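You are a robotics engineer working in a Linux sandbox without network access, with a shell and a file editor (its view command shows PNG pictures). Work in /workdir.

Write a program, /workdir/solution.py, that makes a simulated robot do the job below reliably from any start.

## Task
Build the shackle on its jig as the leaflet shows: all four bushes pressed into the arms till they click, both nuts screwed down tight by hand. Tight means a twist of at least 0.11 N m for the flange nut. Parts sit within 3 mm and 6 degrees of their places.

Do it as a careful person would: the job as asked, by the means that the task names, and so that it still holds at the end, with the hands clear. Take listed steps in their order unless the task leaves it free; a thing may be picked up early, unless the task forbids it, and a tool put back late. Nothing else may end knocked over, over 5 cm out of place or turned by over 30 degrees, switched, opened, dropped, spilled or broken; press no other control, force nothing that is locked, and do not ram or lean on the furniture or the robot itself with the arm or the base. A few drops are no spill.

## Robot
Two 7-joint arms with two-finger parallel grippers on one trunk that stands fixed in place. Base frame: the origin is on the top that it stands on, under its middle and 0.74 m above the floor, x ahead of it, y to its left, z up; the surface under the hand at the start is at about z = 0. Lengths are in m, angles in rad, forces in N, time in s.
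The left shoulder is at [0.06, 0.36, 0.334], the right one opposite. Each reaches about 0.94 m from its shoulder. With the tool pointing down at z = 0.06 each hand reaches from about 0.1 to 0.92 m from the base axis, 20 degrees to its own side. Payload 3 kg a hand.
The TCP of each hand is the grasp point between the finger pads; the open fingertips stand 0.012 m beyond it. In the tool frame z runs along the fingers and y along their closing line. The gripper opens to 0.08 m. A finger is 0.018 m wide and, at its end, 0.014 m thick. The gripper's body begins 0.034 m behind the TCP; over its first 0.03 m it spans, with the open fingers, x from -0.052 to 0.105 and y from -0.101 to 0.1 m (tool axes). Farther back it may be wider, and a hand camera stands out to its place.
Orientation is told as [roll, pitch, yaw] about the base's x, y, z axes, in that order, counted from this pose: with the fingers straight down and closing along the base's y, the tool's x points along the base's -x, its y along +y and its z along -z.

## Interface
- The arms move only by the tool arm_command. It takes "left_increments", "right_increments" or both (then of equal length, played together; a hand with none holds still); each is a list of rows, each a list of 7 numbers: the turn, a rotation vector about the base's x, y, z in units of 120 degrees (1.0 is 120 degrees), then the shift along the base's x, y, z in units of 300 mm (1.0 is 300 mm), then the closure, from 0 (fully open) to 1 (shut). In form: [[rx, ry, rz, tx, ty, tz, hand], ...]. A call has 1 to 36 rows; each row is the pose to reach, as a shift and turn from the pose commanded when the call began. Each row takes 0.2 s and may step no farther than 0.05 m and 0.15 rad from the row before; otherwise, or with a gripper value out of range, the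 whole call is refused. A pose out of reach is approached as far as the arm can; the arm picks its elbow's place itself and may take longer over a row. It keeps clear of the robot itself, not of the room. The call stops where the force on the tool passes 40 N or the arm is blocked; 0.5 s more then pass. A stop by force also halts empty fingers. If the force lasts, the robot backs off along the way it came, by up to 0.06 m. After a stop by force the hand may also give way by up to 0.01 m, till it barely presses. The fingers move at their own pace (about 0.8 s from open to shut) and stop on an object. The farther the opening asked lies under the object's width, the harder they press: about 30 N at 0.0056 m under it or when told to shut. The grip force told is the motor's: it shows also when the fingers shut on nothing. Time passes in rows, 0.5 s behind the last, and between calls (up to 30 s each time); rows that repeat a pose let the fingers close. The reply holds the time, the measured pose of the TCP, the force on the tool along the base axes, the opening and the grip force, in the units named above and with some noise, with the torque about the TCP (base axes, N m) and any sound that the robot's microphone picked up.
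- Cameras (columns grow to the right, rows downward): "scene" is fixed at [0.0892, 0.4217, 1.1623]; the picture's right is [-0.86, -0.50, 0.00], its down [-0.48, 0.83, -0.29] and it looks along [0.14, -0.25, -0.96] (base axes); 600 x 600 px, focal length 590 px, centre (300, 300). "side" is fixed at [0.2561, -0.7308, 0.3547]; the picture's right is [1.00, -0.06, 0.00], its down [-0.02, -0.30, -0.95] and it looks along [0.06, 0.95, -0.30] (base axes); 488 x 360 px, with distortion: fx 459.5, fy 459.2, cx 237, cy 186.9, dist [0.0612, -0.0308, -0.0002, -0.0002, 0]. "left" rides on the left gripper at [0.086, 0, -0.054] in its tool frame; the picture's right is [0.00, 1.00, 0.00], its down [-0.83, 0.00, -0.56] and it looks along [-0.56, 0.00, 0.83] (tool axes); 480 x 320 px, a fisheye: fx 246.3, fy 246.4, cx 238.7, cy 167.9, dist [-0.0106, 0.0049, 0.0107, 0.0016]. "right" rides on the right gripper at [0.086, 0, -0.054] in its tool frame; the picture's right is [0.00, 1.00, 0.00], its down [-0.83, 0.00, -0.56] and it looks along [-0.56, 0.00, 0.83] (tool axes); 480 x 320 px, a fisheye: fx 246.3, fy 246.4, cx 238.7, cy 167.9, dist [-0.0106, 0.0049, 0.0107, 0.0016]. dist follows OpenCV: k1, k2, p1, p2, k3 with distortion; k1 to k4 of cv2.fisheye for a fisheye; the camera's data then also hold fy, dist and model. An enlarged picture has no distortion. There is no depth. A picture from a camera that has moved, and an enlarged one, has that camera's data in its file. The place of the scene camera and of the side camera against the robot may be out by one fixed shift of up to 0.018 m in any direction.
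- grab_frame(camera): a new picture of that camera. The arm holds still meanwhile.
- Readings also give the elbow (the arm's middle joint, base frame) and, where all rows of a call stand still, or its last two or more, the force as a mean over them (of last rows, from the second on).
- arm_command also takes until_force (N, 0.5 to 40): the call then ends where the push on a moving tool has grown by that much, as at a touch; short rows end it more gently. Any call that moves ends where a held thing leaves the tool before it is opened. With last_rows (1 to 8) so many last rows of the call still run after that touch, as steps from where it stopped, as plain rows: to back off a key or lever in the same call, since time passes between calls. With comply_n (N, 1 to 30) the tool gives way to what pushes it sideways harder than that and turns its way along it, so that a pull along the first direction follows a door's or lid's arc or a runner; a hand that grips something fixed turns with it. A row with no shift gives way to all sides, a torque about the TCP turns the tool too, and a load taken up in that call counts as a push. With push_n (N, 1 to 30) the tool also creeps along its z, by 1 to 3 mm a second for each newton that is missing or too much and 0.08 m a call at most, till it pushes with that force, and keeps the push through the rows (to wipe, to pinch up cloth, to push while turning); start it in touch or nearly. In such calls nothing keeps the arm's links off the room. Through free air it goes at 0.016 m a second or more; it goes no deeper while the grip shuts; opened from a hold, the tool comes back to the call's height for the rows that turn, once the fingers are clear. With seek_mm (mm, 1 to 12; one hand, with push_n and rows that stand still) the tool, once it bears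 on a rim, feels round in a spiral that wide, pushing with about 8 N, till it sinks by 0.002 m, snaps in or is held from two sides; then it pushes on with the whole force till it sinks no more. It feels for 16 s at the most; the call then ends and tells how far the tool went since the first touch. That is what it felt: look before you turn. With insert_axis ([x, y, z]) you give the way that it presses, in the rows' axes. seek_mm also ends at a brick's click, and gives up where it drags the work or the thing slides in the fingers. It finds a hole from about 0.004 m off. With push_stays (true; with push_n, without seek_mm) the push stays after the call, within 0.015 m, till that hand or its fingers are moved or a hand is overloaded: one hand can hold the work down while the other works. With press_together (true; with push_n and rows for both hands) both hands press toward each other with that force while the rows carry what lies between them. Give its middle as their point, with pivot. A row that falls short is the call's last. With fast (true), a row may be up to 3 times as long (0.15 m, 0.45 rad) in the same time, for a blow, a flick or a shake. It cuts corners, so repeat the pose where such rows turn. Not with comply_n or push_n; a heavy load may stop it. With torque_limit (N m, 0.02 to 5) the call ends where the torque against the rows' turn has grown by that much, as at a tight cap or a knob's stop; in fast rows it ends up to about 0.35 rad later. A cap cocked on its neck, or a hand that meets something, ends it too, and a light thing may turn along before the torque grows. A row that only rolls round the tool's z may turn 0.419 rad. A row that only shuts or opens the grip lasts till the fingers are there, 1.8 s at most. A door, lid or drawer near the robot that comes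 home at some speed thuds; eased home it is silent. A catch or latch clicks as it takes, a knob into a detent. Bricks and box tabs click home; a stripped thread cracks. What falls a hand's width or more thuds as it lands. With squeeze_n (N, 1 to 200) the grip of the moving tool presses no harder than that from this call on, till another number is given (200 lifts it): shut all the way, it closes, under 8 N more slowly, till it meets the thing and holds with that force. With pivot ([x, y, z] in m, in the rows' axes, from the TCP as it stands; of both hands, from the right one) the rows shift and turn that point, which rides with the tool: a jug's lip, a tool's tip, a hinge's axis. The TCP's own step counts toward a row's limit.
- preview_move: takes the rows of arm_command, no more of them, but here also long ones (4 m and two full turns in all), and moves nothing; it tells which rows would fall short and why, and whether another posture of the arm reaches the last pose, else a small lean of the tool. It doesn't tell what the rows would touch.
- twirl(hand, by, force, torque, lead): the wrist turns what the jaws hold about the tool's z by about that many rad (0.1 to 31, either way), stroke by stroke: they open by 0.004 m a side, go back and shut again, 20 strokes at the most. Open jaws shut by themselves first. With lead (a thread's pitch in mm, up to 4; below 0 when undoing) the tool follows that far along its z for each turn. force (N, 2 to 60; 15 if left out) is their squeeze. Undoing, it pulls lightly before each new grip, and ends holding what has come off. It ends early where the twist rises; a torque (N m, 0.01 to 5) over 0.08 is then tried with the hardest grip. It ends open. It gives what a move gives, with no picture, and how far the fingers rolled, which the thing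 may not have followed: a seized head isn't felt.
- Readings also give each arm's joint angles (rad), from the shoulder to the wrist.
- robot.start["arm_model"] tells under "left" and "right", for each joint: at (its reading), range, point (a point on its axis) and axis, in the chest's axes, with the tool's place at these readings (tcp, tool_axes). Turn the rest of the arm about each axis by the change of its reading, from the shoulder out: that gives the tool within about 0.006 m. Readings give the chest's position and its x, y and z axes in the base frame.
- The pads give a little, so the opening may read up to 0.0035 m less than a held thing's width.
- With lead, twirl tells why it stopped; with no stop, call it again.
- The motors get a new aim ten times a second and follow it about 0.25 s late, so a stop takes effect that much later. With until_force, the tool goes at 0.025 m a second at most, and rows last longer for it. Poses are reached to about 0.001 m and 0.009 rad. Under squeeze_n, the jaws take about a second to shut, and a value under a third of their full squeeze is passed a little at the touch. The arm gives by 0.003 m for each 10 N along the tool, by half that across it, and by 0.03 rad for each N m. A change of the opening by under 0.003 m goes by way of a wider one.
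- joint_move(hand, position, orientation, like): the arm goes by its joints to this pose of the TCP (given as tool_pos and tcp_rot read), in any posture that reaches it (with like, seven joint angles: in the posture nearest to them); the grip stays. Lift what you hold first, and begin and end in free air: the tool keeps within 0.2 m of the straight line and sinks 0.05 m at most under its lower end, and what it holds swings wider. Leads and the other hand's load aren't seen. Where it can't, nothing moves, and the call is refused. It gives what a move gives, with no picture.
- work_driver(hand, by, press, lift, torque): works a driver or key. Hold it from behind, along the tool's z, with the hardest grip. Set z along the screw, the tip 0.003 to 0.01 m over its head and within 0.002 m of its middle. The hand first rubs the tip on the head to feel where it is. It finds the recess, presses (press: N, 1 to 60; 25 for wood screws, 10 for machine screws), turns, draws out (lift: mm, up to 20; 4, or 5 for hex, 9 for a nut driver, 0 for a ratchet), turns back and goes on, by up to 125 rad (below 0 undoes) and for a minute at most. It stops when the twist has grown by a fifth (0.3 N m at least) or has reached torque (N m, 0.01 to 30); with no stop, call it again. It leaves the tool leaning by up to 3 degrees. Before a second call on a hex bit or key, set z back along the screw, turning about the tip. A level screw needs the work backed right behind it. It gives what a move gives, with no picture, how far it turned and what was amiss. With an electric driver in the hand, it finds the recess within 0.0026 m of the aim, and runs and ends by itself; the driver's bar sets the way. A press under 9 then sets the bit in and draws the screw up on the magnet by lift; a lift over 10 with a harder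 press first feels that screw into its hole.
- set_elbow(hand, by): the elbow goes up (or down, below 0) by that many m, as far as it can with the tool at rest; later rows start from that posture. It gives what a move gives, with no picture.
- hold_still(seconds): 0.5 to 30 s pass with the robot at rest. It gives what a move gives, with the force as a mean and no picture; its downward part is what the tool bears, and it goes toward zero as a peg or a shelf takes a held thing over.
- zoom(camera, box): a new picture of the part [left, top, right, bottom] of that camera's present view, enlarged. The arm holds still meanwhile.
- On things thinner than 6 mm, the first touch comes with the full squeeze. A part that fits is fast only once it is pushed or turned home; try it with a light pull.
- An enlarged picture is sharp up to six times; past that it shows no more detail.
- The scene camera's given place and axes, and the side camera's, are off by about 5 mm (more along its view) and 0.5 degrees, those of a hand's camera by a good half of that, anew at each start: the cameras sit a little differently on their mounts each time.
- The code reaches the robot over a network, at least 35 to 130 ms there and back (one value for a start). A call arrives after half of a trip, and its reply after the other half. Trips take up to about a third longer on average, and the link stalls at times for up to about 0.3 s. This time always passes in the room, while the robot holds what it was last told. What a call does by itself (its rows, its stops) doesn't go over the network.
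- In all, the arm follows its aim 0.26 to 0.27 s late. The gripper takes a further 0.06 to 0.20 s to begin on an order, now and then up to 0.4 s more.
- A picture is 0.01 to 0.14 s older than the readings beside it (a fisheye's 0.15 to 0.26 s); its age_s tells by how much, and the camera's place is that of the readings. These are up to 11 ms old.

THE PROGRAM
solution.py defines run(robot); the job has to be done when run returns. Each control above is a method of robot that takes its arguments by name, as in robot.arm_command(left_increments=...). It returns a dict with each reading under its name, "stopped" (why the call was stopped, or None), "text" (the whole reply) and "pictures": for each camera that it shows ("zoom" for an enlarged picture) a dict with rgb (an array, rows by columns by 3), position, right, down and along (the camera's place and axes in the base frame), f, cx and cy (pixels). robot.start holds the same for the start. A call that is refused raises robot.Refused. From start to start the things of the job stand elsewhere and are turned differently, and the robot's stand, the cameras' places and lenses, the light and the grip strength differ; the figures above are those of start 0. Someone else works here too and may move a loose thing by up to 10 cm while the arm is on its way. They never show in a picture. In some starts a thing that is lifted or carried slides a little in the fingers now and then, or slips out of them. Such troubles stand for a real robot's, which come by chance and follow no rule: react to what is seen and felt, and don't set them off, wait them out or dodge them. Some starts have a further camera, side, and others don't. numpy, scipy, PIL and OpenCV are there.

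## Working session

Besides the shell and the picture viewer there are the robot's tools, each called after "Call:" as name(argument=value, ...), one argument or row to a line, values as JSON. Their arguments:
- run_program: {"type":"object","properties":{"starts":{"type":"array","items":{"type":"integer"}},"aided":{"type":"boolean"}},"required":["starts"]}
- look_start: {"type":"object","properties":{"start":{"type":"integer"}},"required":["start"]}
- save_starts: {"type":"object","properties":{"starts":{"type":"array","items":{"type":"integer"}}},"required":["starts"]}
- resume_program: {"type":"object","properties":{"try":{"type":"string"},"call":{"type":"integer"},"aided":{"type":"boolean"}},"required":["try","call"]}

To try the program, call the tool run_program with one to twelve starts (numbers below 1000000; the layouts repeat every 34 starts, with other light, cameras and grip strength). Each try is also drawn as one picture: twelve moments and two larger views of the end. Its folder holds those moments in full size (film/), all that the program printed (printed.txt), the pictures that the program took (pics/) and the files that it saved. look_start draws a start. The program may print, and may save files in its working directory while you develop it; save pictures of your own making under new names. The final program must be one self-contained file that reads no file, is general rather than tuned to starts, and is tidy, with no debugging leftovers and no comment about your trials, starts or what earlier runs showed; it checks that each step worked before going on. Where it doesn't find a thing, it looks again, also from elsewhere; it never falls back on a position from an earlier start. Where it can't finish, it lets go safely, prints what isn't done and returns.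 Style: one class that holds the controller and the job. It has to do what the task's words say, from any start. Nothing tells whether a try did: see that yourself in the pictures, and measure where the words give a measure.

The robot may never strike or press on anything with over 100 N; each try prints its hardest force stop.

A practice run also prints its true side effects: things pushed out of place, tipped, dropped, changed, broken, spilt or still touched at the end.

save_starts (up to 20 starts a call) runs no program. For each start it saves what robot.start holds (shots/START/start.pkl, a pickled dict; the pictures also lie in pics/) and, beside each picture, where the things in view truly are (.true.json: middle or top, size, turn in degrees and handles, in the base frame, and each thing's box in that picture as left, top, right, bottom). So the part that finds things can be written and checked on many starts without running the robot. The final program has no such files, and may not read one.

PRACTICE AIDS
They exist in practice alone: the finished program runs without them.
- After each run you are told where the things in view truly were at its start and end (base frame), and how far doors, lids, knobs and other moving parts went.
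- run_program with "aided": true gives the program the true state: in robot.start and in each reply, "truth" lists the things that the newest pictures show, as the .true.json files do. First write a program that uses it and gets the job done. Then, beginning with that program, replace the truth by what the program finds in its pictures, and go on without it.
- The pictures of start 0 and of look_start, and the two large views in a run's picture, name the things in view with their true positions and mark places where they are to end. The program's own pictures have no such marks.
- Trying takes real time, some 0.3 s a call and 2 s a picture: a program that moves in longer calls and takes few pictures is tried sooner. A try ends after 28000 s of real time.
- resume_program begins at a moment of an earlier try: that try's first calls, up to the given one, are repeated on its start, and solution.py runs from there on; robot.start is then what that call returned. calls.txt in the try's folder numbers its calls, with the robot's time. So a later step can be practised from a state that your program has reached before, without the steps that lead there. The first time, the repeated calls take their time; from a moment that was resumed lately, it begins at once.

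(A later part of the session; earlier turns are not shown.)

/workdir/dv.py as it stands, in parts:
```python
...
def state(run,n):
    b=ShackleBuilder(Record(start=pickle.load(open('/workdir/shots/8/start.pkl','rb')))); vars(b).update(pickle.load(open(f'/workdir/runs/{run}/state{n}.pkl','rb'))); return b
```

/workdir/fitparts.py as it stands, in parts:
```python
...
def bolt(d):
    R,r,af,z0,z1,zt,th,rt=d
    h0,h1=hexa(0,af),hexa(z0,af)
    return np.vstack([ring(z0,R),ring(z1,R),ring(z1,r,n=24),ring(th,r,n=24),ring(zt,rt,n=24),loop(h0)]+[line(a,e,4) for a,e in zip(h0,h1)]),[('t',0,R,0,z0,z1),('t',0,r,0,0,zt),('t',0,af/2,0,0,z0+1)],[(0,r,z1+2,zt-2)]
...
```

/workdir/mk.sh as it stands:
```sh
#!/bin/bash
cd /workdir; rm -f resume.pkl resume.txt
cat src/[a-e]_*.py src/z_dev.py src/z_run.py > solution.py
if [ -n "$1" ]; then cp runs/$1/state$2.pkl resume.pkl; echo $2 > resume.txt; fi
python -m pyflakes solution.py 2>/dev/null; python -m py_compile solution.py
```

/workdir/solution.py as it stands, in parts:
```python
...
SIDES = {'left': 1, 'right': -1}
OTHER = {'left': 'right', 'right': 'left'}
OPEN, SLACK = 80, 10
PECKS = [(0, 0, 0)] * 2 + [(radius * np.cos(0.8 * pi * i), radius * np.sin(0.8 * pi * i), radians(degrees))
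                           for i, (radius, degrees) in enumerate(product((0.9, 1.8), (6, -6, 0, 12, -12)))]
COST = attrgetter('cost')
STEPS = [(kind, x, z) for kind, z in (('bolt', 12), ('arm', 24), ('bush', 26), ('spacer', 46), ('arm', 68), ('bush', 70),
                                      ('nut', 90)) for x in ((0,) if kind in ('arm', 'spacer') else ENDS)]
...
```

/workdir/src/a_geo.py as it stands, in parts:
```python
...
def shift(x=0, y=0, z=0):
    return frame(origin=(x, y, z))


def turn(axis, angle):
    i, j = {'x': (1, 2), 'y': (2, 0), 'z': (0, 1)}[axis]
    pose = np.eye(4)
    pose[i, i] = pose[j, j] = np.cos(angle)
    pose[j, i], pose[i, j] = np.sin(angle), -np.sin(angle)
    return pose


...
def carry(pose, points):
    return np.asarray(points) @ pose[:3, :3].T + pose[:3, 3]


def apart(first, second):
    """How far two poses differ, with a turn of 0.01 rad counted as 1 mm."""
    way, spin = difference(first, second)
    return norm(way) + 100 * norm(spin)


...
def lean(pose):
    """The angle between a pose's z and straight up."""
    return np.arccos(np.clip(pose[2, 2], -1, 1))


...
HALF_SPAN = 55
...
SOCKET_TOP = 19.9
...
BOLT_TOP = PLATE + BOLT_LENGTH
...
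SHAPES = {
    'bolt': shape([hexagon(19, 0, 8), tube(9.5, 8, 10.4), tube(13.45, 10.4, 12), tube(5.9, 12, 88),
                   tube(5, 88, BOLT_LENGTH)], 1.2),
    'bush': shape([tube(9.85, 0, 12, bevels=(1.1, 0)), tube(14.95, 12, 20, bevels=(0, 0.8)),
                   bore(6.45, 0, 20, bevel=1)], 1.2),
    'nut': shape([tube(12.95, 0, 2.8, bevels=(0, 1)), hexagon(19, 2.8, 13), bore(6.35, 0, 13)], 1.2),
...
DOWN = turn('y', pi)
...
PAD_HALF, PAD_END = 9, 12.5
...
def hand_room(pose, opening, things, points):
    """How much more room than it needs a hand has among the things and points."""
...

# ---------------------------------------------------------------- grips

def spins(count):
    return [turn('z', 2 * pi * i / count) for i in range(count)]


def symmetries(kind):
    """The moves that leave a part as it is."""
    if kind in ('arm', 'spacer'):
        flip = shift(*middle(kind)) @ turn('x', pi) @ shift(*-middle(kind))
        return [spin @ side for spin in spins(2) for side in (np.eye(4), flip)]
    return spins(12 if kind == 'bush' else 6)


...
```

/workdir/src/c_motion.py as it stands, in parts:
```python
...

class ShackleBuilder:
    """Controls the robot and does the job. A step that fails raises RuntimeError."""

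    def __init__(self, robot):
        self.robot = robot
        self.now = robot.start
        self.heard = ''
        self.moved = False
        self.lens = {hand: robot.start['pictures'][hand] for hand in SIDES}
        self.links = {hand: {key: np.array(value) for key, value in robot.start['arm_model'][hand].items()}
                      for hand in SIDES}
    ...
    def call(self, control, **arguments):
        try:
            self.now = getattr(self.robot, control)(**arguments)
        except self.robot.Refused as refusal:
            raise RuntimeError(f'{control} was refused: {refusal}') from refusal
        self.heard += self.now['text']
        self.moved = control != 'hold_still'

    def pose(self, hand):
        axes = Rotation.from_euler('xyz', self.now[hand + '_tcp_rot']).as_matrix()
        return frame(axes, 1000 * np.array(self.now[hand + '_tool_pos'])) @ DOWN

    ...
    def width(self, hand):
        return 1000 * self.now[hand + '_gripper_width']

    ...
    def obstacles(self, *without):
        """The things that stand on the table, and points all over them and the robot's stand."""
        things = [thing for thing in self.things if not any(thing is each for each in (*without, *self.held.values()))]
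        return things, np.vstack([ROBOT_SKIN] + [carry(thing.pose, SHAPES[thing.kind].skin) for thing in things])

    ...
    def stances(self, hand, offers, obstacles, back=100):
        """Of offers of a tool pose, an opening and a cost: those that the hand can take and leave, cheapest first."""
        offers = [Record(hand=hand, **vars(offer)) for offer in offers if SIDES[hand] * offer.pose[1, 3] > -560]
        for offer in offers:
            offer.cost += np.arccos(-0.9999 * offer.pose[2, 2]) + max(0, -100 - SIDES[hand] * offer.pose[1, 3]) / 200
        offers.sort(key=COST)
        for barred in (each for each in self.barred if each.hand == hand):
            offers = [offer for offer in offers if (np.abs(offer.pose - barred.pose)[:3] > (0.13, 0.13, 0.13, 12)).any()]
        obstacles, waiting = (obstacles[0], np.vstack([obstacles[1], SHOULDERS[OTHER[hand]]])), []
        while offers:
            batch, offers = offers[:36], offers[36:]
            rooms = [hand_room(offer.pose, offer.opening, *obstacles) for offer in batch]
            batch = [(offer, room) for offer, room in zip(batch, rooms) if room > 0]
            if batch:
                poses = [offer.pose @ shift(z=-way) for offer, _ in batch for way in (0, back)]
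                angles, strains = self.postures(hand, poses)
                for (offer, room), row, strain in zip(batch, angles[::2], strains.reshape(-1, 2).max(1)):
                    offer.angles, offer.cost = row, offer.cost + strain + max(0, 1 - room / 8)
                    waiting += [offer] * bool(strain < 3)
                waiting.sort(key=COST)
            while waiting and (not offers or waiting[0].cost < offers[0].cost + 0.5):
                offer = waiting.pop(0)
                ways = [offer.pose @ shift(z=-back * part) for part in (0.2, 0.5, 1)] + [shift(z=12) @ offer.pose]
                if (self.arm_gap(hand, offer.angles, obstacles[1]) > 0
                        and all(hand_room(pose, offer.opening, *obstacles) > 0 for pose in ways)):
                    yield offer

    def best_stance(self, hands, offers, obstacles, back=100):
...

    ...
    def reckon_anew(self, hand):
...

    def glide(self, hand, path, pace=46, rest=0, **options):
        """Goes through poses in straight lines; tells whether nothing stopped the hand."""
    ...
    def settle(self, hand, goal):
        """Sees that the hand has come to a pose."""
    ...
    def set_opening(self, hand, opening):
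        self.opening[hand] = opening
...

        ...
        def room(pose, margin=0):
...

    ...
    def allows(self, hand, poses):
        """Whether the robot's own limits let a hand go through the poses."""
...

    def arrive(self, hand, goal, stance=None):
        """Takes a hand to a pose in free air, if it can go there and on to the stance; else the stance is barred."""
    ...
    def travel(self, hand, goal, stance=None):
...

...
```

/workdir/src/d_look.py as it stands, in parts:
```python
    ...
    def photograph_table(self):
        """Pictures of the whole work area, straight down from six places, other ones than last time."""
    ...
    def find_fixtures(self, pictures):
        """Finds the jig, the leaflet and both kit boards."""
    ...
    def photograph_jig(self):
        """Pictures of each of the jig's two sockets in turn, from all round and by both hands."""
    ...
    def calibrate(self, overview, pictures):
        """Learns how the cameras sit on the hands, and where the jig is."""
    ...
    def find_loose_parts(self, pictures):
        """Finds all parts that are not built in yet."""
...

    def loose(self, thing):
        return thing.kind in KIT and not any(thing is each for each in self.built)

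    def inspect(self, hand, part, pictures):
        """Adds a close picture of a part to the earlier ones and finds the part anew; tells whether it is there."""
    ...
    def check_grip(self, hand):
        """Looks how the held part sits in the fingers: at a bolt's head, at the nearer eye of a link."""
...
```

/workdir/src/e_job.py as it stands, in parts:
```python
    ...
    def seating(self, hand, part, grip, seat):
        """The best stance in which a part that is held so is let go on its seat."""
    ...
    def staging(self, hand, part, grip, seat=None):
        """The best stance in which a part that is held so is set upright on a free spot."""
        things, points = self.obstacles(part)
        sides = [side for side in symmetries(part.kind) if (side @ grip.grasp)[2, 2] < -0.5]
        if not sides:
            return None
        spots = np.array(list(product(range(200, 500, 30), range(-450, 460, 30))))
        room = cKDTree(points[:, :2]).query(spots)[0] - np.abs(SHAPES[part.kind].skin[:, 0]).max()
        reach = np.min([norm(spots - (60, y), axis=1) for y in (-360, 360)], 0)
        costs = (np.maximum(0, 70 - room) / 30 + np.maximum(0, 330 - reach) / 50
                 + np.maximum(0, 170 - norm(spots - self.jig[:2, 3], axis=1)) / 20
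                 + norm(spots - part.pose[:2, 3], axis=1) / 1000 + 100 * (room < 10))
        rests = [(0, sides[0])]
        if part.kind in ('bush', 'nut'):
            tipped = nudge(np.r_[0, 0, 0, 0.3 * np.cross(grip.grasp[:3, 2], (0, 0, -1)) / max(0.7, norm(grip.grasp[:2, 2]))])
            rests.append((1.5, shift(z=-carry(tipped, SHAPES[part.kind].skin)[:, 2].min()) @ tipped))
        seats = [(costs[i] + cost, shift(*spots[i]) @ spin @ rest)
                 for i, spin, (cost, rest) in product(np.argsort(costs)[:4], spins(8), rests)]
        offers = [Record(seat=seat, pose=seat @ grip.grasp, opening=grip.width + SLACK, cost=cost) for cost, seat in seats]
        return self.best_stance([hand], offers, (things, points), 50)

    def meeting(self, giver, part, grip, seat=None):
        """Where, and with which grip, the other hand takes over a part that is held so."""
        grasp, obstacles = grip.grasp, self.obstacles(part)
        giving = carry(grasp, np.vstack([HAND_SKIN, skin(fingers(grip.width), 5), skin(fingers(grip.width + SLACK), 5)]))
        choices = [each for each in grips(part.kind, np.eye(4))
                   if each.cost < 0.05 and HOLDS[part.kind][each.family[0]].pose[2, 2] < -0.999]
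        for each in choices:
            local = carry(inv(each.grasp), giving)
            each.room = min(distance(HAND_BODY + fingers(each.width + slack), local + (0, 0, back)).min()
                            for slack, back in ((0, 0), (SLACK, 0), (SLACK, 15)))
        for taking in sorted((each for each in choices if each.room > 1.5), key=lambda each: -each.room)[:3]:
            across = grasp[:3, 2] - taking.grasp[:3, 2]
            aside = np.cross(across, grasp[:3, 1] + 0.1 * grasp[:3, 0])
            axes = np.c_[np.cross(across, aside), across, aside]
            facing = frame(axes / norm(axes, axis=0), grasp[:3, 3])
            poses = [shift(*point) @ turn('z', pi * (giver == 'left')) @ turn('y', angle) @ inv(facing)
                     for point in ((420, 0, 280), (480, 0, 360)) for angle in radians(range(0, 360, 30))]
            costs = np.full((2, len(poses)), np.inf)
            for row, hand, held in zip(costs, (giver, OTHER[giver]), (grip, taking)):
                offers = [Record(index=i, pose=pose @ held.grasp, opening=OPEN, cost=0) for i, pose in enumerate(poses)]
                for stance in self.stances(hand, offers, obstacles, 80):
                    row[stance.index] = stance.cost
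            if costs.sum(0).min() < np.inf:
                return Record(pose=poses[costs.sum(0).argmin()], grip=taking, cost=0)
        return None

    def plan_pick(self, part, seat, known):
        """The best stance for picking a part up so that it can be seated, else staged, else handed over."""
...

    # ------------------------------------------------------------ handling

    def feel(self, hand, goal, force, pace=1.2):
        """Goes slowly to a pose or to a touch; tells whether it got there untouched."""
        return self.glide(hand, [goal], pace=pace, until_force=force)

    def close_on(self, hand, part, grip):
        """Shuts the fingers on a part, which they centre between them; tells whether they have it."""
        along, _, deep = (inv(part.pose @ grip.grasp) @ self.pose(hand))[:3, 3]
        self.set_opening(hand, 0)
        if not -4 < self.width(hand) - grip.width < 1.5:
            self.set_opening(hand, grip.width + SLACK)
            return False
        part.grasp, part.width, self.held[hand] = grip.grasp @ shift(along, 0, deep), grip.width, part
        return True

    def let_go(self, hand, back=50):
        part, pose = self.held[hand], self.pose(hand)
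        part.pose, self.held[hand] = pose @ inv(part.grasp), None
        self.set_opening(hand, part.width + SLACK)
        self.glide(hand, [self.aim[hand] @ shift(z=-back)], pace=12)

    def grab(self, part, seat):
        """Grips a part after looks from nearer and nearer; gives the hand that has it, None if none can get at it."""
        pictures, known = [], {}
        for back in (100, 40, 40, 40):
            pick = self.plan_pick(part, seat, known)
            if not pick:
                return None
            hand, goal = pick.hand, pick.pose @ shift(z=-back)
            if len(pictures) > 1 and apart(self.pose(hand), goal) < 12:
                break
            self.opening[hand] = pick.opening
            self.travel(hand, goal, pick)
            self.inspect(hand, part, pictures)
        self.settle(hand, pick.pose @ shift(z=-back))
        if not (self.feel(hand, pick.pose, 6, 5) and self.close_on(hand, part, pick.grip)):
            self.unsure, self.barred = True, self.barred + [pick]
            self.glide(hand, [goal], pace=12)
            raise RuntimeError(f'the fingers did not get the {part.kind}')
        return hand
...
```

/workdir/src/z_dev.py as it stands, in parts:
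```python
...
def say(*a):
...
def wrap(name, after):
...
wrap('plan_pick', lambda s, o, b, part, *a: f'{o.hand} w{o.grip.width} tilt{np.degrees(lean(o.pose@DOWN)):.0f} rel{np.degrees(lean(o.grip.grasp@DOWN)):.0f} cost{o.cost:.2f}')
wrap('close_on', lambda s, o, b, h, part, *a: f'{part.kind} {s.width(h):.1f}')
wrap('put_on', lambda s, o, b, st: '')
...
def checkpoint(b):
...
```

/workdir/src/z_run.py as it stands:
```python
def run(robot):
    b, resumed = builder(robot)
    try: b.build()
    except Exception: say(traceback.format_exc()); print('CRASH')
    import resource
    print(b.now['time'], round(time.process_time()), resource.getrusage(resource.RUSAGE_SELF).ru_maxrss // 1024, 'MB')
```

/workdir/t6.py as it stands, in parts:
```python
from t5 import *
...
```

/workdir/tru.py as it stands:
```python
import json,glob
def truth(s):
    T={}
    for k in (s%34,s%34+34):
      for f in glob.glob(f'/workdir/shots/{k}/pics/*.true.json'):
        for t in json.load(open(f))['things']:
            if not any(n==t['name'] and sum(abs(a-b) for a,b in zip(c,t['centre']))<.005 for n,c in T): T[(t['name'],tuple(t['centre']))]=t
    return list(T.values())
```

```bash
cd /workdir && cp src/e_job.py /tmp/e_job_028.py && python - <<'EOF'
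s=open('src/e_job.py').read()
head=s[:s.index("    # ------------------------------------------------------------ handling")]
head=head.replace('''        seats = [(costs[i] + cost, shift(*spots[i]) @ spin @ rest)
                 for i, spin, (cost, rest) in product(np.argsort(costs)[:4], spins(8), rests)]
        offers = [Record(seat=seat, pose=seat @ grip.grasp, opening=grip.width + SLACK, cost=cost) for cost, seat in seats]
''','''        places = [(costs[i], shift(*spots[i]) @ spin) for i, spin in product(np.argsort(costs)[:4], spins(8))]
        offers = [Record(seat=place @ rest, rest=place @ sides[0], pose=place @ rest @ grip.grasp,
                         opening=grip.width + SLACK, cost=cost + extra)
                  for (cost, place), (extra, rest) in product(places, rests)]
''')
head=head.replace("for point in ((420, 0, 280), (480, 0, 360)) for angle","for point in ((450, 0, 200), (420, 0, 280), (480, 0, 360)) for angle")
head=head.replace("offers = [Record(index=i, pose=pose @ held.grasp, opening=OPEN, cost=0) for i, pose in enumerate(poses)]",
"offers = [Record(index=i, pose=pose @ held.grasp, opening=OPEN, cost=pose[2, 3] / 300)\n                          for i, pose in enumerate(poses)]")
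head=head.replace('''            costs = np.full((2, len(poses)), np.inf)
            for row, hand, held in zip(costs, (giver, OTHER[giver]), (grip, taking)):
''','''            both = []
            for hand, held in ((giver, grip), (OTHER[giver], taking)):
''').replace('''                for stance in self.stances(hand, offers, obstacles, 80):
                    row[stance.index] = stance.cost
            if costs.sum(0).min() < np.inf:
                return Record(pose=poses[costs.sum(0).argmin()], grip=taking, cost=0)
''','''                both.append({stance.index: stance for stance in self.stances(hand, offers, obstacles, 80)})
            pairs = [(both[0][i], both[1][i]) for i in both[0] if i in both[1]]
            if pairs:
                return Record(stances=min(pairs, key=lambda pair: sum(map(COST, pair))), grip=taking, cost=0)
''')
body='''    # ------------------------------------------------------------ handling

    def feel(self, hand, goal, force, pace=1.2):
        """Goes slowly to a pose or to a touch; tells whether it got there untouched."""
        return self.glide(hand, [goal], pace=pace, until_force=force)

    def take(self, hand, part, grip, goal):
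        """Goes gently to a pose and shuts the fingers, which centre the part; tells whether they have it."""
        if not self.feel(hand, goal, 6, 5):
            return False
        along, _, deep = (inv(goal) @ self.pose(hand))[:3, 3]
        self.set_opening(hand, 0)
        if not -4 < self.width(hand) - grip.width < 1.5:
            self.set_opening(hand, max(grip.width, self.width(hand)) + SLACK)
            return False
        part.grasp, part.width, self.held[hand] = grip.grasp @ shift(along, 0, deep), grip.width, part
        return True

    def let_go(self, hand, back=50):
        self.held[hand] = None
        self.set_opening(hand, self.width(hand) + SLACK + 1)
        self.glide(hand, [self.aim[hand] @ shift(z=-back)], pace=12)

    def grab(self, part, seat):
        """Grips a part after looks from nearer and nearer; gives the hand that has it, None if none can get at it."""
        pictures, known = [], {}
        for _ in range(12):
            pick = self.plan_pick(part, seat, known)
            if not pick:
                break
            hand, goal = pick.hand, pick.pose @ shift(z=-40 if pictures else -100)
            self.opening[hand] = pick.opening
            if len(pictures) < 2 or apart(self.pose(hand), goal) > 12:
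                if self.arrive(hand, goal, pick) and len(pictures) < 5 and not self.inspect(hand, part, pictures):
                    self.unsure = True
                    raise RuntimeError(f'the {part.kind} is not where it was')
            elif not self.allows(hand, [goal, pick.pose]):
                self.barred.append(pick)
            else:
                self.glide(hand, [goal], pace=15, rest=1)
                if self.take(hand, part, pick.grip, pick.pose):
                    return hand
                self.unsure, self.barred = True, self.barred + [pick]
                self.glide(hand, [goal], pace=12)
                raise RuntimeError(f'the fingers did not get the {part.kind}')
        return None

    def hand_over(self, giver):
        """Passes the held part to the other hand, which takes it by its upper end."""
        taker, part = OTHER[giver], self.held[giver]
        meeting = self.meeting(giver, part, part)
        if not meeting:
            self.put_down(giver)
            raise RuntimeError(f'the hands cannot meet with the {part.kind}')
        giving, grip = meeting.stances[0], meeting.grip
        self.opening[taker] = grip.width + SLACK
        for stance in meeting.stances:
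            self.travel(stance.hand, stance.pose @ shift(z=-80), stance)
        self.settle(giver, giving.pose)
        self.check_grip(giver)
        goal = self.pose(giver) @ inv(part.grasp) @ grip.grasp
        self.settle(taker, goal @ shift(z=-25))
        if not self.take(taker, part, grip, goal):
            self.barred.append(giving)
            self.glide(taker, [goal @ shift(z=-80)])
            raise RuntimeError(f'the {part.kind} did not pass from hand to hand')
        self.let_go(giver, 100)
        self.glide(taker, [self.aim[taker] @ shift(z=-60)])

    def put_down(self, hand):
        """Sets the held part down: upright on a free spot if this hand can, else where it came from."""
        part = self.held[hand]
        stance = (self.staging(hand, part, part)
                  or Record(hand=hand, seat=part.pose, rest=part.pose, pose=part.pose @ part.grasp))
        self.travel(hand, shift(z=14) @ stance.pose, stance)
        self.check_grip(hand)
        self.settle(hand, shift(z=8) @ stance.seat @ part.grasp)
        self.feel(hand, shift(z=-6) @ stance.seat @ part.grasp, 3)
        part.pose = stance.rest
        self.let_go(hand)

    def hover(self, stance):
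        """Takes the held part over its seat and looks how it is held; gives the stance that suits that."""
        hand, part = stance.hand, self.held[stance.hand]
        for _ in range(2):
            self.travel(hand, shift(z=entry(part.kind, stance.seat) + 28 - stance.height) @ stance.pose, stance)
            self.check_grip(hand)
            if apart(stance.pose, shift(z=stance.height) @ stance.seat @ part.grasp) < 8:
                return stance
            stance = self.seating(hand, part, part, stance.seat)
            if not stance:
                raise RuntimeError(f'the {part.kind} has shifted in the fingers')
        self.travel(hand, shift(z=entry(part.kind, stance.seat) + 28 - stance.height) @ stance.pose, stance)
        return stance

    def put_on(self, stance):
        """Lowers the held part into its socket or over the bolts, with pecks round about where it catches."""
        hand, seat, part = stance.hand, stance.seat, self.held[stance.hand]
        top, obstacles = entry(part.kind, seat), self.obstacles()

        def over(height, x=0, y=0, angle=0):
            goal = shift(x, y, height) @ seat @ turn('z', angle) @ part.grasp
            askew = (goal - self.pose(hand))[:3, :3] @ inv(part.grasp)[:3, 3]
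            return shift(*askew * (part.kind == 'bolt' and norm(askew) < 1.5)) @ goal

        pecks = [twist for twist in TWISTS if part.kind == 'bolt'
                 and hand_room(over(0, *twist), part.width + SLACK, *obstacles) > -2] + PECKS
        self.glide(hand, [over(top + 12)], pace=15)
        self.glide(hand, [over(top + 3)], pace=5)
        for x, y, angle in pecks:
            self.glide(hand, [over(top + 2, x, y, angle)], pace=3)
            free = self.feel(hand, over(top - 7, x, y, angle), 7, 1)
            say('peck', np.array((x, y, angle)), round(self.height(hand, seat) - top, 1), (self.pose(hand) @ inv(part.grasp) - seat)[:2, 3], self.force(hand))
            if self.height(hand, seat) > top - 2.5:
                continue
            if free and self.feel(hand, over(min(top - 7, stance.height + 4), angle=angle), 7, 5):
                free = self.feel(hand, over(stance.height if part.kind == 'bush' else -12, angle=angle), 4)
            else:
                free = False
            say('down', (self.pose(hand) @ inv(part.grasp) - seat)[:3, 3], self.force(hand), free)
            if part.kind == 'bush' or not free and self.sits(hand, seat):
                return
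        self.barred.append(stance)
        self.glide(hand, [over(top + 28)], pace=12)
        raise RuntimeError(f'the {part.kind} does not go on')

    def height(self, hand, seat):
        """How far the held part is over its seat."""
        return (self.pose(hand) @ inv(self.held[hand].grasp))[2, 3] - seat[2, 3]

    def sits(self, hand, seat):
        """Whether the held part, which has come down on something, is on its seat; a nut, whether round its bolt."""
        kind, rest = self.held[hand].kind, self.aim[hand]
        if kind != 'nut':
            return abs(self.height(hand, seat)) < (2.5 if kind == 'bolt' else 6)
        raised, snug = shift(z=1.2) @ rest, True
        for side in (-1, 1):
            self.glide(hand, [raised], pace=3)
            snug = snug and not self.feel(hand, raised @ shift(y=5 * side), 3, 0.8)
            say('snug', snug, (inv(raised) @ self.pose(hand))[:3, 3], self.force(hand))
        self.glide(hand, [raised, rest], pace=3)
        return snug

    def retake(self, stance, part):
        """Grips a part anew that has slipped out over its seat, if it has fallen into place."""
        hand = stance.hand
        self.set_opening(hand, stance.opening)
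        self.unsure = not self.take(hand, part, part, shift(z=10 * (part.kind == 'nut')) @ stance.pose)
        self.glide(hand, [shift(z=entry(part.kind, stance.seat) + 28) @ stance.pose], pace=8)

    # ------------------------------------------------------------ the job

    def holder(self):
        return next((hand for hand in SIDES if self.held[hand]), None)

    def bring(self, parts, seat=None):
        """Gets the first of the parts that can be had into a hand that can seat it or stand it up; gives that hand."""
        hand = self.holder()
        if hand and not any(self.held[hand] is part for part in parts):
            self.put_down(hand)
        if not self.holder():
            hand = next(filter(None, (self.grab(part, seat) for part in parts)), None)
            if not hand:
                return None
            self.glide(hand, [shift(z=14) @ self.aim[hand]], pace=7)
        part = self.held[hand]
        if not (self.seating(hand, part, part, seat) or self.staging(hand, part, part)):
            self.hand_over(hand)
        return self.holder()

    def in_the_way(self, part):
        """Whether a part lies where the shackle and the fingers need room."""
        x, y, z = carry(inv(self.jig) @ part.pose, SHAPES[part.kind].skin).T
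        return ((np.hypot(np.maximum(0, np.abs(x) - HALF_SPAN), y) < 34) & (z > 17)).any()

    def make_room(self, part):
        """Moves a neighbour of a part that no hand can get at."""
        def way(thing):
            return norm(thing.pose[:3, 3] - part.pose[:3, 3])

        self.barred = []
        hand = self.bring(sorted((thing for thing in self.things if self.loose(thing) and 0 < way(thing) < 150), key=way))
        if not hand:
            self.unsure = True
            raise RuntimeError(f'no hand can get at the {part.kind}')
        self.put_down(hand)

    def fetch(self, kind, seat):
        """Clears the jig and gets a part of a kind into a hand that can seat it; gives that hand's stance."""
        for _ in range(8):
            loose = [thing for thing in self.things if self.loose(thing)]
            parts = sorted((part for part in loose if part.kind == kind),
                           key=lambda part: (not self.in_the_way(part), round(3 * lean(part.pose))))
            if not parts:
                self.unsure = True
                raise RuntimeError(f'no loose {kind} is to be seen')
            strays = [part for part in loose if self.in_the_way(part)
                      and not any(part is each for each in (parts[0], *self.held.values()))]
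            hand = self.bring(strays) if strays else self.bring(parts, seat)
            if not hand:
                self.make_room((strays or parts)[0])
                continue
            stance = not strays and self.seating(hand, self.held[hand], self.held[hand], seat)
            if stance:
                return stance
            self.put_down(hand)
        raise RuntimeError(f'the {kind} cannot be brought to the jig')

    def add(self, kind, seat):
        """Puts a part in its place; a nut is screwed down too."""
        stance = self.fetch(kind, seat)
        hand, part = stance.hand, self.held[stance.hand]
        checkpoint(self)
        try:
            stance = self.hover(stance)
            self.put_on(stance)
        except RuntimeError:
            if self.held[hand] or norm((self.pose(hand) @ inv(part.grasp) - seat)[:2, 3]) > 5:
                raise
            if kind != 'bush':
                self.retake(stance, part)
                raise
            self.unsure = False
        self.heard = ''
        if kind == 'nut':
            checkpoint(self)
            self.tighten(hand, seat)
        aside = (self.pose(hand) @ inv(part.grasp) - stance.seat)[:2, 3]
        part.pose = shift(*aside * (kind == 'arm')) @ stance.seat
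        self.let_go(hand)
        if kind == 'bolt' and not self.stands(hand, part):
            self.unsure = True
            raise RuntimeError('the bolt has not stayed in its socket')
        self.built.append(part)

    def stands(self, hand, bolt):
        """Whether a look from where the hand is, or one from farther back, shows a bolt upright in its socket."""
        for back in (0, 60):
            self.glide(hand, [self.aim[hand] @ shift(z=-back)])
            seen = Record(kind='bolt', pose=bolt.pose)
            if self.inspect(hand, seen, []) and norm((seen.pose - bolt.pose)[:3, 3]) < 4:
                return True
        return False

    def centre_arm(self):
        """Shifts the newest arm so that its eyes are round about the bolts."""
        arm = [part for part in self.built if part.kind == 'arm'][-1]
        seat = self.jig @ shift(z=min(arm.pose[2, 3], (arm.pose @ shift(z=14))[2, 3]))
        hand = self.grab(arm, seat)
        if hand:
            seat = min((seat @ side for side in symmetries('arm')), key=lambda pose: apart(pose, arm.pose))
            for way in (1.5, -1.5, 0):
                self.feel(hand, shift(z=0.5) @ seat @ shift(way) @ arm.grasp, 8)
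            self.let_go(hand)
            arm.pose = seat

    def press(self, seat):
        """Presses the newest bush home with two fingertips astride its bolt."""
        top = seat @ shift(z=20)
        offers = [Record(pose=top @ spin @ turn('y', pitch) @ DOWN @ shift(PAD_HALF * np.sign(pitch), 0, -PAD_END - 1.5),
                         opening=15, cost=0) for spin, pitch in product(spins(12), radians((0, 48)))]
        stance = self.best_stance(SIDES, offers, self.obstacles(self.built[-1]), 50)
        if not stance:
            self.barred = []
            raise RuntimeError('no hand can get at the bush to press it')
        hand, self.opening[stance.hand] = stance.hand, 15
        self.travel(hand, shift(z=90) @ stance.pose, stance)
        if self.feel(hand, shift(z=16) @ stance.pose, 5, 5):
            self.feel(hand, shift(z=-6) @ stance.pose, 8)
        height = (self.pose(hand) - stance.pose)[2, 3]
        say('press touch', (self.pose(hand) - stance.pose)[:3, 3], self.force(hand))
        for force in (25, 36) if -4.5 < height < 6 else ():
            if 'snap' not in self.heard:
                self.feel(hand, shift(z=-16) @ stance.pose, force)
                say('pressed', (self.pose(hand) - stance.pose)[:3, 3], self.force(hand), 'snap' in self.heard)
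        self.glide(hand, [shift(z=90) @ stance.pose])
        if 'snap' in self.heard:
            return
        if height <= -4.5:
            self.built.pop()
            self.unsure = True
            raise RuntimeError('the bush is not on its bolt')
        self.centre_arm()
        raise RuntimeError('the bush has not clicked home')

    def twirl(self, hand, angle):
        """Screws the held nut on or back; gives why that stopped, if it did."""
        self.call('twirl', hand=hand, by=angle, force=15, torque=TIGHT, lead=PITCH * np.sign(angle).item())
        self.reckon_anew(hand)
        return self.now['stopped'] or ''

    def tighten(self, hand, seat):
        """Screws the held nut down till it bears on its bush and is tight; one that binds higher up is turned back."""
        for _ in range(10):
            reason = self.twirl(hand, 25)
            say('twirl', (self.pose(hand) @ inv(self.held[hand].grasp) - seat)[:3, 3], reason)
            if 'nothing' in reason:
                break
            if 'torque asked for' in reason:
                if self.height(hand, seat) < 3:
                    return
                self.twirl(hand, -6)
        self.let_go(hand)
        self.unsure = True
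        raise RuntimeError('the nut has not come tight')

    def build_in(self, number):
        """Does one of the leaflet's steps, or what is left of it."""
        kind, x, z = STEPS[number]
        seat = self.jig @ shift(x, 0, z)
        if len(self.built) == number:
            self.add(kind, seat)
        if kind == 'bush':
            self.press(seat)

    def survey(self):
        for hand in SIDES:
            self.glide(hand, [shift(z=max(0, 380 - self.pose(hand)[2, 3])) @ self.pose(hand)])
        pictures = self.photograph_table()
        self.find_fixtures(pictures)
        self.calibrate(pictures, self.photograph_jig())
        self.find_loose_parts(pictures)

    def insist(self, step, *arguments):
        """Repeats a step till it works, with a new look at the table where things may have moved."""
        self.barred = []
        for left in reversed(range(8)):
            try:
                if self.unsure and not self.holder():
                    self.find_loose_parts(self.photograph_table())
                return step(*arguments)
            except RuntimeError as trouble:
                if not left:
                    raise
                print(f'Trying again: {trouble}.')
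                say(f'#{COUNT[0]} TROUBLE', trouble)

    def withdraw(self):
        """Sets down what is still held and takes both hands away."""
        for hand in sorted(SIDES, key=lambda hand: not self.held[hand]):
            for step in [self.put_down] * bool(self.held[hand]) + [self.park]:
                try:
                    step(hand)
                except RuntimeError as trouble:
                    print(f'While withdrawing: {trouble}.')

    def build(self):
        try:
            if not self.things:
                self.insist(self.survey)
            for number in range(len(self.built), len(STEPS)):
                checkpoint(self)
                self.insist(self.build_in, number)
            print('The shackle is built.')
        except RuntimeError as trouble:
            print(f'Given up, as {trouble}. Not built in:', ', '.join(step[0] for step in STEPS[len(self.built):]))
        self.withdraw()


def run(robot):
    ShackleBuilder(robot).build()
'''
open('src/e_job.py','w').write(head+body)
a=open('src/a_geo.py').read()
a=a.replace('''# ---------------------------------------------------------------- grips
''','''def entry(kind, seat):
    """How high over its seat a part first meets the socket or the bolts."""
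    return (SOCKET_TOP if kind == 'bolt' else BOLT_TOP) - carry(seat, SHAPES[kind].skin)[:, 2].min()


# ---------------------------------------------------------------- grips
''')
open('src/a_geo.py','w').write(a)
z=open('src/z_dev.py').read()
z=z.replace("wrap('close_on', lambda s, o, b, h, part, *a: f'{part.kind} {s.width(h):.1f}')","wrap('take', lambda s, o, b, h, part, *a: f'{part.kind} {o} {s.width(h):.1f}')\nwrap('retake', lambda s, o, b, *a: f'{s.unsure}')\nwrap('make_room', lambda s, o, b, *a: '')")
open('src/z_dev.py','w').write(z)
EOF
./mk.sh; cat p1.py; grep -h "press touch\|pressed\|^down" runs/028_*/log.txt | head -70
```

```text
# offline planning test with survey results
from t6 import *
def seats(J): return {'bolt':J@shift(55.6,0,12),'arm':J@shift(0,0,22.6),'bush':J@shift(55.6,0,24.2),'spacer':J@shift(0,0,43.8),'nut':J@shift(55.6,0,87)}
for s in map(int,sys.argv[1:]):
    f=f'runs/011_start{s}/things.pkl'; b=ShackleBuilder(r)
    if not os.path.exists(f):
        L,J=setup(s); b.find_fixtures(L); b.things[0].pose=J; b.find_loose_parts(L); pickle.dump(b.things,open(f,'wb'))
    b.things=pickle.load(open(f,'rb')); J=b.jig=b.things[0].pose; out=[]
    for k in ('bolt','arm','bush','spacer','nut'):
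        for p in sorted([t for t in b.things if t.kind==k],key=lambda t:lean(t.pose)):
            t0=time.time(); seat=seats(J)[k]
            try:
                o=b.plan_pick(p,seat,{}); a=(o.hand,p,o.grip); st=b.seating(*a,seat)
                m='D%.1f'%st.cost if st else 'S' if b.staging(*a) else 'H'
                out.append(f'{k[:2]}{np.degrees(lean(p.pose)):.0f}:{o.hand[0]}{np.degrees(lean(o.pose@DOWN)):.0f}/{o.cost:.1f}{m}({time.time()-t0:.0f})')
            except RuntimeError as e: out.append(f'{k}{np.degrees(lean(p.pose)):.0f}@{p.pose[:2,3].round()}:FAIL')
            b.things=[t for t in b.things if t is not p]
        if k=='bolt':
            for t in b.things[4:]:
                if norm(t.pose[:2,3]-J[:2,3])<100: t.pose=shift(150,0,0)@t.pose
            b.things+=[Record(kind='bolt',pose=J@shift(x,0,12)) for x in ENDS]
    print(s,*out,flush=True)
down [0.04 0.27 0.03] [-0.3  0.6  0.8]
down [-0.05  0.44  0.  ] [ 0.4 -0.4 -0.2]
down [0.49 0.11 0.31] [ 1.  -0.6 -0.2]
down [-0.17 -0.29 25.1 ] [-0.2 -0.3 -0.3]
press touch [ 0.41 -0.55 -1.16] [-0.3 -0.2  4. ]
down [-0.83  0.33 27.17] [ 1.6 -0.5  0.8]
press touch [ 0.63  0.26 -1.16] [-0.2  0.5  2.4]
down [ 0.42 -0.08  0.66] [ 0.1  0.2 -2.3]
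down [ 0.96 -0.76  0.06] [ 0.3 -0.2  0.8]
down [ 0.54  0.15 10.41] [-0.6  0.5  0.1]
press touch [ 1.11  0.46 -1.5 ] [ 0.1 -0.7  3. ]
down [-0.75 -0.17  8.26] [-0.3  1.1  0.4]
press touch [ 1.11  0.26 -1.4 ] [ 0.4 -0.5  1.7]
down [ 0.48  0.07 10.87] [-0.4 -0.3  0.9]
down [ 0.28 -0.02  0.31] [ 0.2  0.8 -0.7]
down [-0.01  0.33  0.34] [0.  0.1 1.2]
down [0.24 0.09 0.05] [-0.8  0.1 -0.6]
down [-0.34  0.14 26.22] [-0.8  0.2  0.1]
press touch [ 0.84 -0.63 -0.96] [-0.9  0.2  4.5]
down [-0.15  0.   26.03] [ 0.5 -0.3  0.3]
press touch [ 0.39  0.08 -1.26] [-0.2  0.3  5. ]
down [-0.12 -0.19  0.12] [-1.3  0.8  0.7]
down [-0.4  -0.6   3.73] [0.5 0.4 0.9]
down [-0.79 -0.5   4.23] [ 0.7 -2.6  1.5]
down [-1.89 -0.58  4.94] [-0.1 -0.5 -1.3]
down [-0.43 -0.78  3.74] [0.8 0.1 0.6]
down [-0.31  0.45  3.77] [-0.4 -0.2 -0.1]
down [-0.46 -1.13  2.37] [-0.4 -0.6  0.1]
down [ 1.46 -0.13  4.27] [-0.5  0.6  0.7]
down [-0.56  0.75  4.07] [0.1 0.1 0. ]
down [-0.46 -0.37 -2.02] [-2.2 -2.5  0. ]
down [-0.37 -0.41  0.89] [-0.7  0.3 -0.1]
down [ 0.14 -0.43 26.75] [0.1 0.8 0.2]
press touch [ 0.29 -0.03 -1.26] [ 0.8 -0.4  4.5]
down [ 0.13 -0.31 25.9 ] [ 0.4  0.3 -0.2]
press touch [-0.21 -0.11 -1.16] [-0.2  0.6  1.7]
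down [ 0.59 -0.29  0.04] [-0.1  0.2 -1.3]
down [ 0.86 -0.32 -0.01] [-1.1 -1.1  0.9]
down [ 0.34 -0.05  9.79] [-0.1  0.6 -0.3]
press touch [ 0.18 -0.23 -1.7 ] [-0.4  1.4  4. ]
down [ 0.56  0.12 -1.34] [ 0.7  0.4 -0.9]
down [ 0.39 -0.9  -1.51] [ 0.4 -0.4 -0.8]
down [0.1  0.34 3.59] [-0.6  0.6  0.7]
down [ 0.64 -0.61  3.74] [-1.5 -0.5  0.7]
down [0.37 0.42 4.01] [ 0.5 -0.3  0.1]
down [-0.56 -0.68  3.61] [-0.9 -0.9  0.6]
down [-0.58 -0.31  3.58] [-0.4 -0.3  0.6]
down [ 0.61 -0.68  3.71] [ 0.5 -0.9 -1. ]
down [ 0.52 -0.58  3.71] [-0.2 -0.9  0.2]
down [0.12 0.22 3.81] [-0.4  0.1  0.6]
down [ 0.24 -0.38  3.81] [0.1 1.  0.5]
down [ 0.72 -0.38  3.71] [-0.8  1.2  0.5]
down [0.62 0.52 3.71] [ 0.6 -1.1  1.2]
down [0.55 0.22 3.91] [ 0.5 -0.3  0.9]
down [ 0.72  0.68 10.27] [ 0.1 -0.5 -0.5]
down [ 1.08 -0.55 13.44] [0.1 0.7 0.1]
down [ 0.36  1.41 13.92] [-0.6 -0.3  0.6]
down [ 0.16 -0.09 13.62] [-0.8 -0.4 -0.2]
down [ 0.24 -0.19 13.72] [ 1.2 -0.5  1. ]
down [ 0.35  0.95 13.89] [-0.7 -1.   0.9]
down [-0.05 -0.19 13.52] [-0.6 -1.2  0.7]
down [ 0.62  0.75 15.07] [-0.5 -0.5  1.3]
down [-0.95  0.11 15.32] [-0.6 -0.8 -0.2]
down [ 0.38 -0.23 12.05] [-0.4  0.3 -0.4]
down [ 0.59 -1.03  8.95] [-0.9 -1.1  1.2]
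down [ 0.29 -1.13  9.05] [ 0.3 -1.1 -0.1]
down [ 0.39 -0.23  8.55] [-0.3 -1.5  0.8]
down [ 1.01 -0.69  7.78] [ 0.7 -1.4  0.7]
down [ 0.19 -1.09  7.68] [-0.4  1.1  2.3]
down [ 0.89 -0.39  7.58] [ 0.3 -0.6  2.4]
```

```bash
cd /workdir && python - <<'EOF'
s=open('src/e_job.py').read()
s=s.replace('''        if self.feel(hand, shift(z=16) @ stance.pose, 5, 5):
            self.feel(hand, shift(z=-6) @ stance.pose, 8)
''','''        self.feel(hand, shift(z=16) @ stance.pose, 5, 5)
        self.feel(hand, shift(z=-6) @ stance.pose, 8)
''')
s=s.replace('''        hand = stance.hand
        self.set_opening(hand, stance.opening)
        self.unsure = not self.take(hand, part, part, shift(z=10 * (part.kind == 'nut')) @ stance.pose)
''','''        hand, grip = stance.hand, Record(grasp=inv(stance.seat) @ stance.pose, width=part.width)
        self.set_opening(hand, stance.opening)
        self.unsure = not self.take(hand, part, grip, shift(z=10 * (part.kind == 'nut')) @ stance.pose)
''')
s=s.replace('''            parts = sorted((part for part in loose if part.kind == kind),
                           key=lambda part: (not self.in_the_way(part), round(3 * lean(part.pose))))
            if not parts:
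                self.unsure = True
                raise RuntimeError(f'no loose {kind} is to be seen')
            strays = [part for part in loose if self.in_the_way(part)
                      and not any(part is each for each in (parts[0], *self.held.values()))]
            hand = self.bring(strays) if strays else self.bring(parts, seat)
''','''            parts = sorted((part for part in loose if part.kind == kind), key=lambda part: (
                not among(part, self.held.values()), not self.in_the_way(part), round(3 * lean(part.pose))))
            if not parts:
                self.unsure = True
                raise RuntimeError(f'no loose {kind} is to be seen')
            parts = parts[:1] if self.in_the_way(parts[0]) else parts
            strays = [part for part in loose if self.in_the_way(part) and part is not parts[0]]
            hand = self.bring(strays) if strays else self.bring(parts, seat)
''')
s=s.replace("if hand and not any(self.held[hand] is part for part in parts):","if hand and not among(self.held[hand], parts):")
s=s.replace('''        for back in (0, 60):
            self.glide(hand, [self.aim[hand] @ shift(z=-back)])
''','''        for up in (0, 60):
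            self.glide(hand, [shift(z=up) @ self.aim[hand]])
''').replace("or one from farther back, shows","or one from higher up, shows")
open('src/e_job.py','w').write(s)
c=open('src/c_motion.py').read()
c=c.replace("if not any(thing is each for each in (*without, *self.held.values()))]","if not among(thing, (*without, *self.held.values()))]")
c=c.replace('''

class ShackleBuilder:''','''

def among(thing, things):
    return any(thing is each for each in things)


class ShackleBuilder:''')
open('src/c_motion.py','w').write(c)
d=open('src/d_look.py').read()
d=d.replace("not any(thing is each for each in self.built)","not among(thing, self.built)")
open('src/d_look.py','w').write(d)
EOF
./mk.sh
cat > q1.py <<'EOF'
from dv import *
for a in sys.argv[1:]:
    run,n,k=a.split(':'); b=state(run,n); b.held={h:None for h in SIDES}
    seat=b.jig@shift(55 if k in('bolt','bush','nut') else 0,0,dict(bolt=12,arm=24,bush=26,spacer=46,nut=90)[k])
    for p in b.things:
        if p.kind==k and b.loose(p):
            t0=time.time(); o=b.plan_pick(p,seat,{})
            if not o: print(a,p.pose[:3,3],'FAIL',round(time.time()-t0,1)); continue
            A=(o.hand,p,o.grip); m='D' if b.seating(*A,seat) else 'S' if b.staging(*A) else 'H'
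            print(a,p.pose[:3,3],round(np.degrees(lean(p.pose))),o.hand,round(np.degrees(lean(o.pose@DOWN))),round(o.cost,1),m,round(time.time()-t0,1))
            if m=='H':
                M=b.meeting(*A); print([ (s.hand,s.pose[:3,3],s.pose[:3,2],round(s.cost,1)) for s in M.stances], M.grip.width, M.grip.room)
EOF
python q1.py 028_start2:246:bush 028_start2:300:bush 028_start33:312:spacer 028_start20:383:spacer 028_start1:663:nut 028_start20:383:bush
```

```text
028_start2:246:bush [ 328.22 -449.83   12.11] 0 right 20 1.5 D 1.9
028_start2:246:bush [355.03 243.1   20.  ] 180 left 10 1.6 H 13.5
[('left', array([450.,   0., 200.]), array([-0.04, -1.  , -0.08]), np.float64(2.6)), ('right', array([450.3 , -26.4 , 200.68]), array([-0.04,  1.  , -0.08]), np.float64(2.5))] 30 5.528961601055871
028_start2:246:bush [169.01 113.92   0.  ] 0 right 10 1.4 D 2.4
028_start2:246:bush [ 249.21 -526.15   12.  ] 0 right 30 1.6 D 23.0
028_start2:300:bush [355.03 243.1   20.  ] 180 left 10 1.6 H 14.3
[('left', array([450.,   0., 200.]), array([-0.04, -1.  , -0.08]), np.float64(2.6)), ('right', array([450.3 , -26.4 , 200.68]), array([-0.04,  1.  , -0.08]), np.float64(2.5))] 30 5.528961601055871
028_start2:300:bush [ 249.21 -526.15   12.  ] 0 right 30 1.6 D 19.3
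028_start1:663:nut [155.49 253.52  13.  ] 180 right 40 5.4 H 28.0
[('right', array([450.,   0., 200.]), array([ 0.14,  0.94, -0.31]), np.float64(2.3)), ('left', array([449.04,  21.33, 202.08]), array([ 0.14, -0.94, -0.31]), np.float64(2.3))] 19 2.0193015856163186
028_start20:383:bush [ 185.42 -390.68    0.  ] 0 right 50 4.8 D 20.9
028_start20:383:bush [236.88 236.5   12.  ] 0 right 0 1.7 D 1.7
```

```bash
cd /workdir && python -m cProfile -s tottime q1.py 028_start2:300:bush 028_start1:663:nut 2>&1 | grep -v "^\[" | head -24 | cut -c1-150; python -m cProfile -s cumtime q1.py 028_start2:300:bush 028_start1:663:nut 2>&1 | grep "<string>" | head -16 | cut -c1-150
```

```text
028_start2:300:bush [355.03 243.1   20.  ] 180 left 10 1.6 H 14.2
028_start2:300:bush [ 249.21 -526.15   12.  ] 0 right 30 1.6 D 25.0
028_start1:663:nut [155.49 253.52  13.  ] 180 right 40 5.4 H 24.9
         8165128 function calls (8148864 primitive calls) in 68.338 seconds

   Ordered by: internal time

   ncalls  tottime  percall  cumtime  percall filename:lineno(function)
    67446   16.084    0.000   17.603    0.000 <string>:88(distance)
    17967   12.706    0.001   46.171    0.003 <string>:221(hand_room)
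   229733    5.961    0.000    5.961    0.000 {method 'reduce' of 'numpy.ufunc' objects}
     7172    4.936    0.001    6.354    0.001 <string>:783(chain)
    84458    4.740    0.000    4.927    0.000 <string>:50(carry)
      182    3.869    0.021   16.327    0.090 <string>:796(postures)
     5904    1.402    0.000    1.577    0.000 _linalg.py:1689(svd)
    52131    1.338    0.000    2.511    0.000 _linalg.py:557(inv)
   192418    1.065    0.000    1.984    0.000 _linalg.py:2623(norm)
       12    0.992    0.083    1.005    0.084 <string>:321(grips)
    13104    0.831    0.000    1.210    0.000 _linalg.py:382(solve)
    66193    0.668    0.000    0.826    0.000 numeric.py:910(outer)
    80179    0.576    0.000    0.576    0.000 _methods.py:98(_clip)
     6552    0.499    0.000    0.921    0.000 numeric.py:2373(isclose)
      481    0.475    0.001   63.779    0.133 <string>:840(stances)
     6560    0.451    0.000    1.131    0.000 numeric.py:1556(cross)
        3    0.021    0.007   54.940   18.313 <string>:1199(plan_pick)
      481    0.400    0.001   54.589    0.113 <string>:840(stances)
    17967   11.094    0.001   40.293    0.002 <string>:221(hand_room)
    67446   13.965    0.000   15.310    0.000 <string>:88(distance)
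      182    3.083    0.017   13.194    0.072 <string>:796(postures)
    13244    0.332    0.000   10.174    0.001 <string>:246(gaps)
     7172    4.059    0.001    5.223    0.001 <string>:783(chain)
    84458    4.192    0.000    4.353    0.000 <string>:50(carry)
        9    0.086    0.010    3.871    0.430 <string>:1172(meeting)
     2181    0.010    0.000    3.573    0.002 <string>:864(<genexpr>)
       23    0.107    0.005    1.388    0.060 <string>:275(holds)
    36372    0.305    0.000    1.027    0.000 <string>:216(headroom)
       12    0.989    0.082    1.002    0.084 <string>:321(grips)
       45    0.013    0.000    0.593    0.013 <string>:1141(seating)
      438    0.089    0.000    0.563    0.001 <string>:832(arm_gap)
       34    0.001    0.000    0.549    0.016 <string>:867(best_stance)
```

```bash
cd /workdir && python - <<'EOF'
c=open('src/c_motion.py').read()
c=c.replace('''        offers = [Record(hand=hand, **vars(offer)) for offer in offers if SIDES[hand] * offer.pose[1, 3] > -560]
''','''        shoulder = self.chest + (60, 360 * SIDES[hand], 0)
        offers = [Record(hand=hand, **vars(offer)) for offer in offers
                  if norm(offer.pose[:3, 3] - 200 * offer.pose[:3, 2] - shoulder) < 780]
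''')
open('src/c_motion.py','w').write(c)
EOF
python q1.py 028_start2:300:bush 028_start1:663:nut; ./mk.sh
```

```text
028_start2:300:bush [355.03 243.1   20.  ] 180 left 10 1.6 H 12.5
[('left', array([450.,   0., 200.]), array([-0.04, -1.  , -0.08]), np.float64(2.6)), ('right', array([450.3 , -26.4 , 200.68]), array([-0.04,  1.  , -0.08]), np.float64(2.5))] 30 5.528961601055871
028_start2:300:bush [ 249.21 -526.15   12.  ] 0 right 30 1.6 D 1.8
028_start1:663:nut [155.49 253.52  13.  ] 180 right 40 5.4 H 23.1
[('right', array([450.,   0., 200.]), array([ 0.14,  0.94, -0.31]), np.float64(2.3)), ('left', array([449.04,  21.33, 202.08]), array([ 0.14, -0.94, -0.31]), np.float64(2.3))] 19 2.0193015856163186
```

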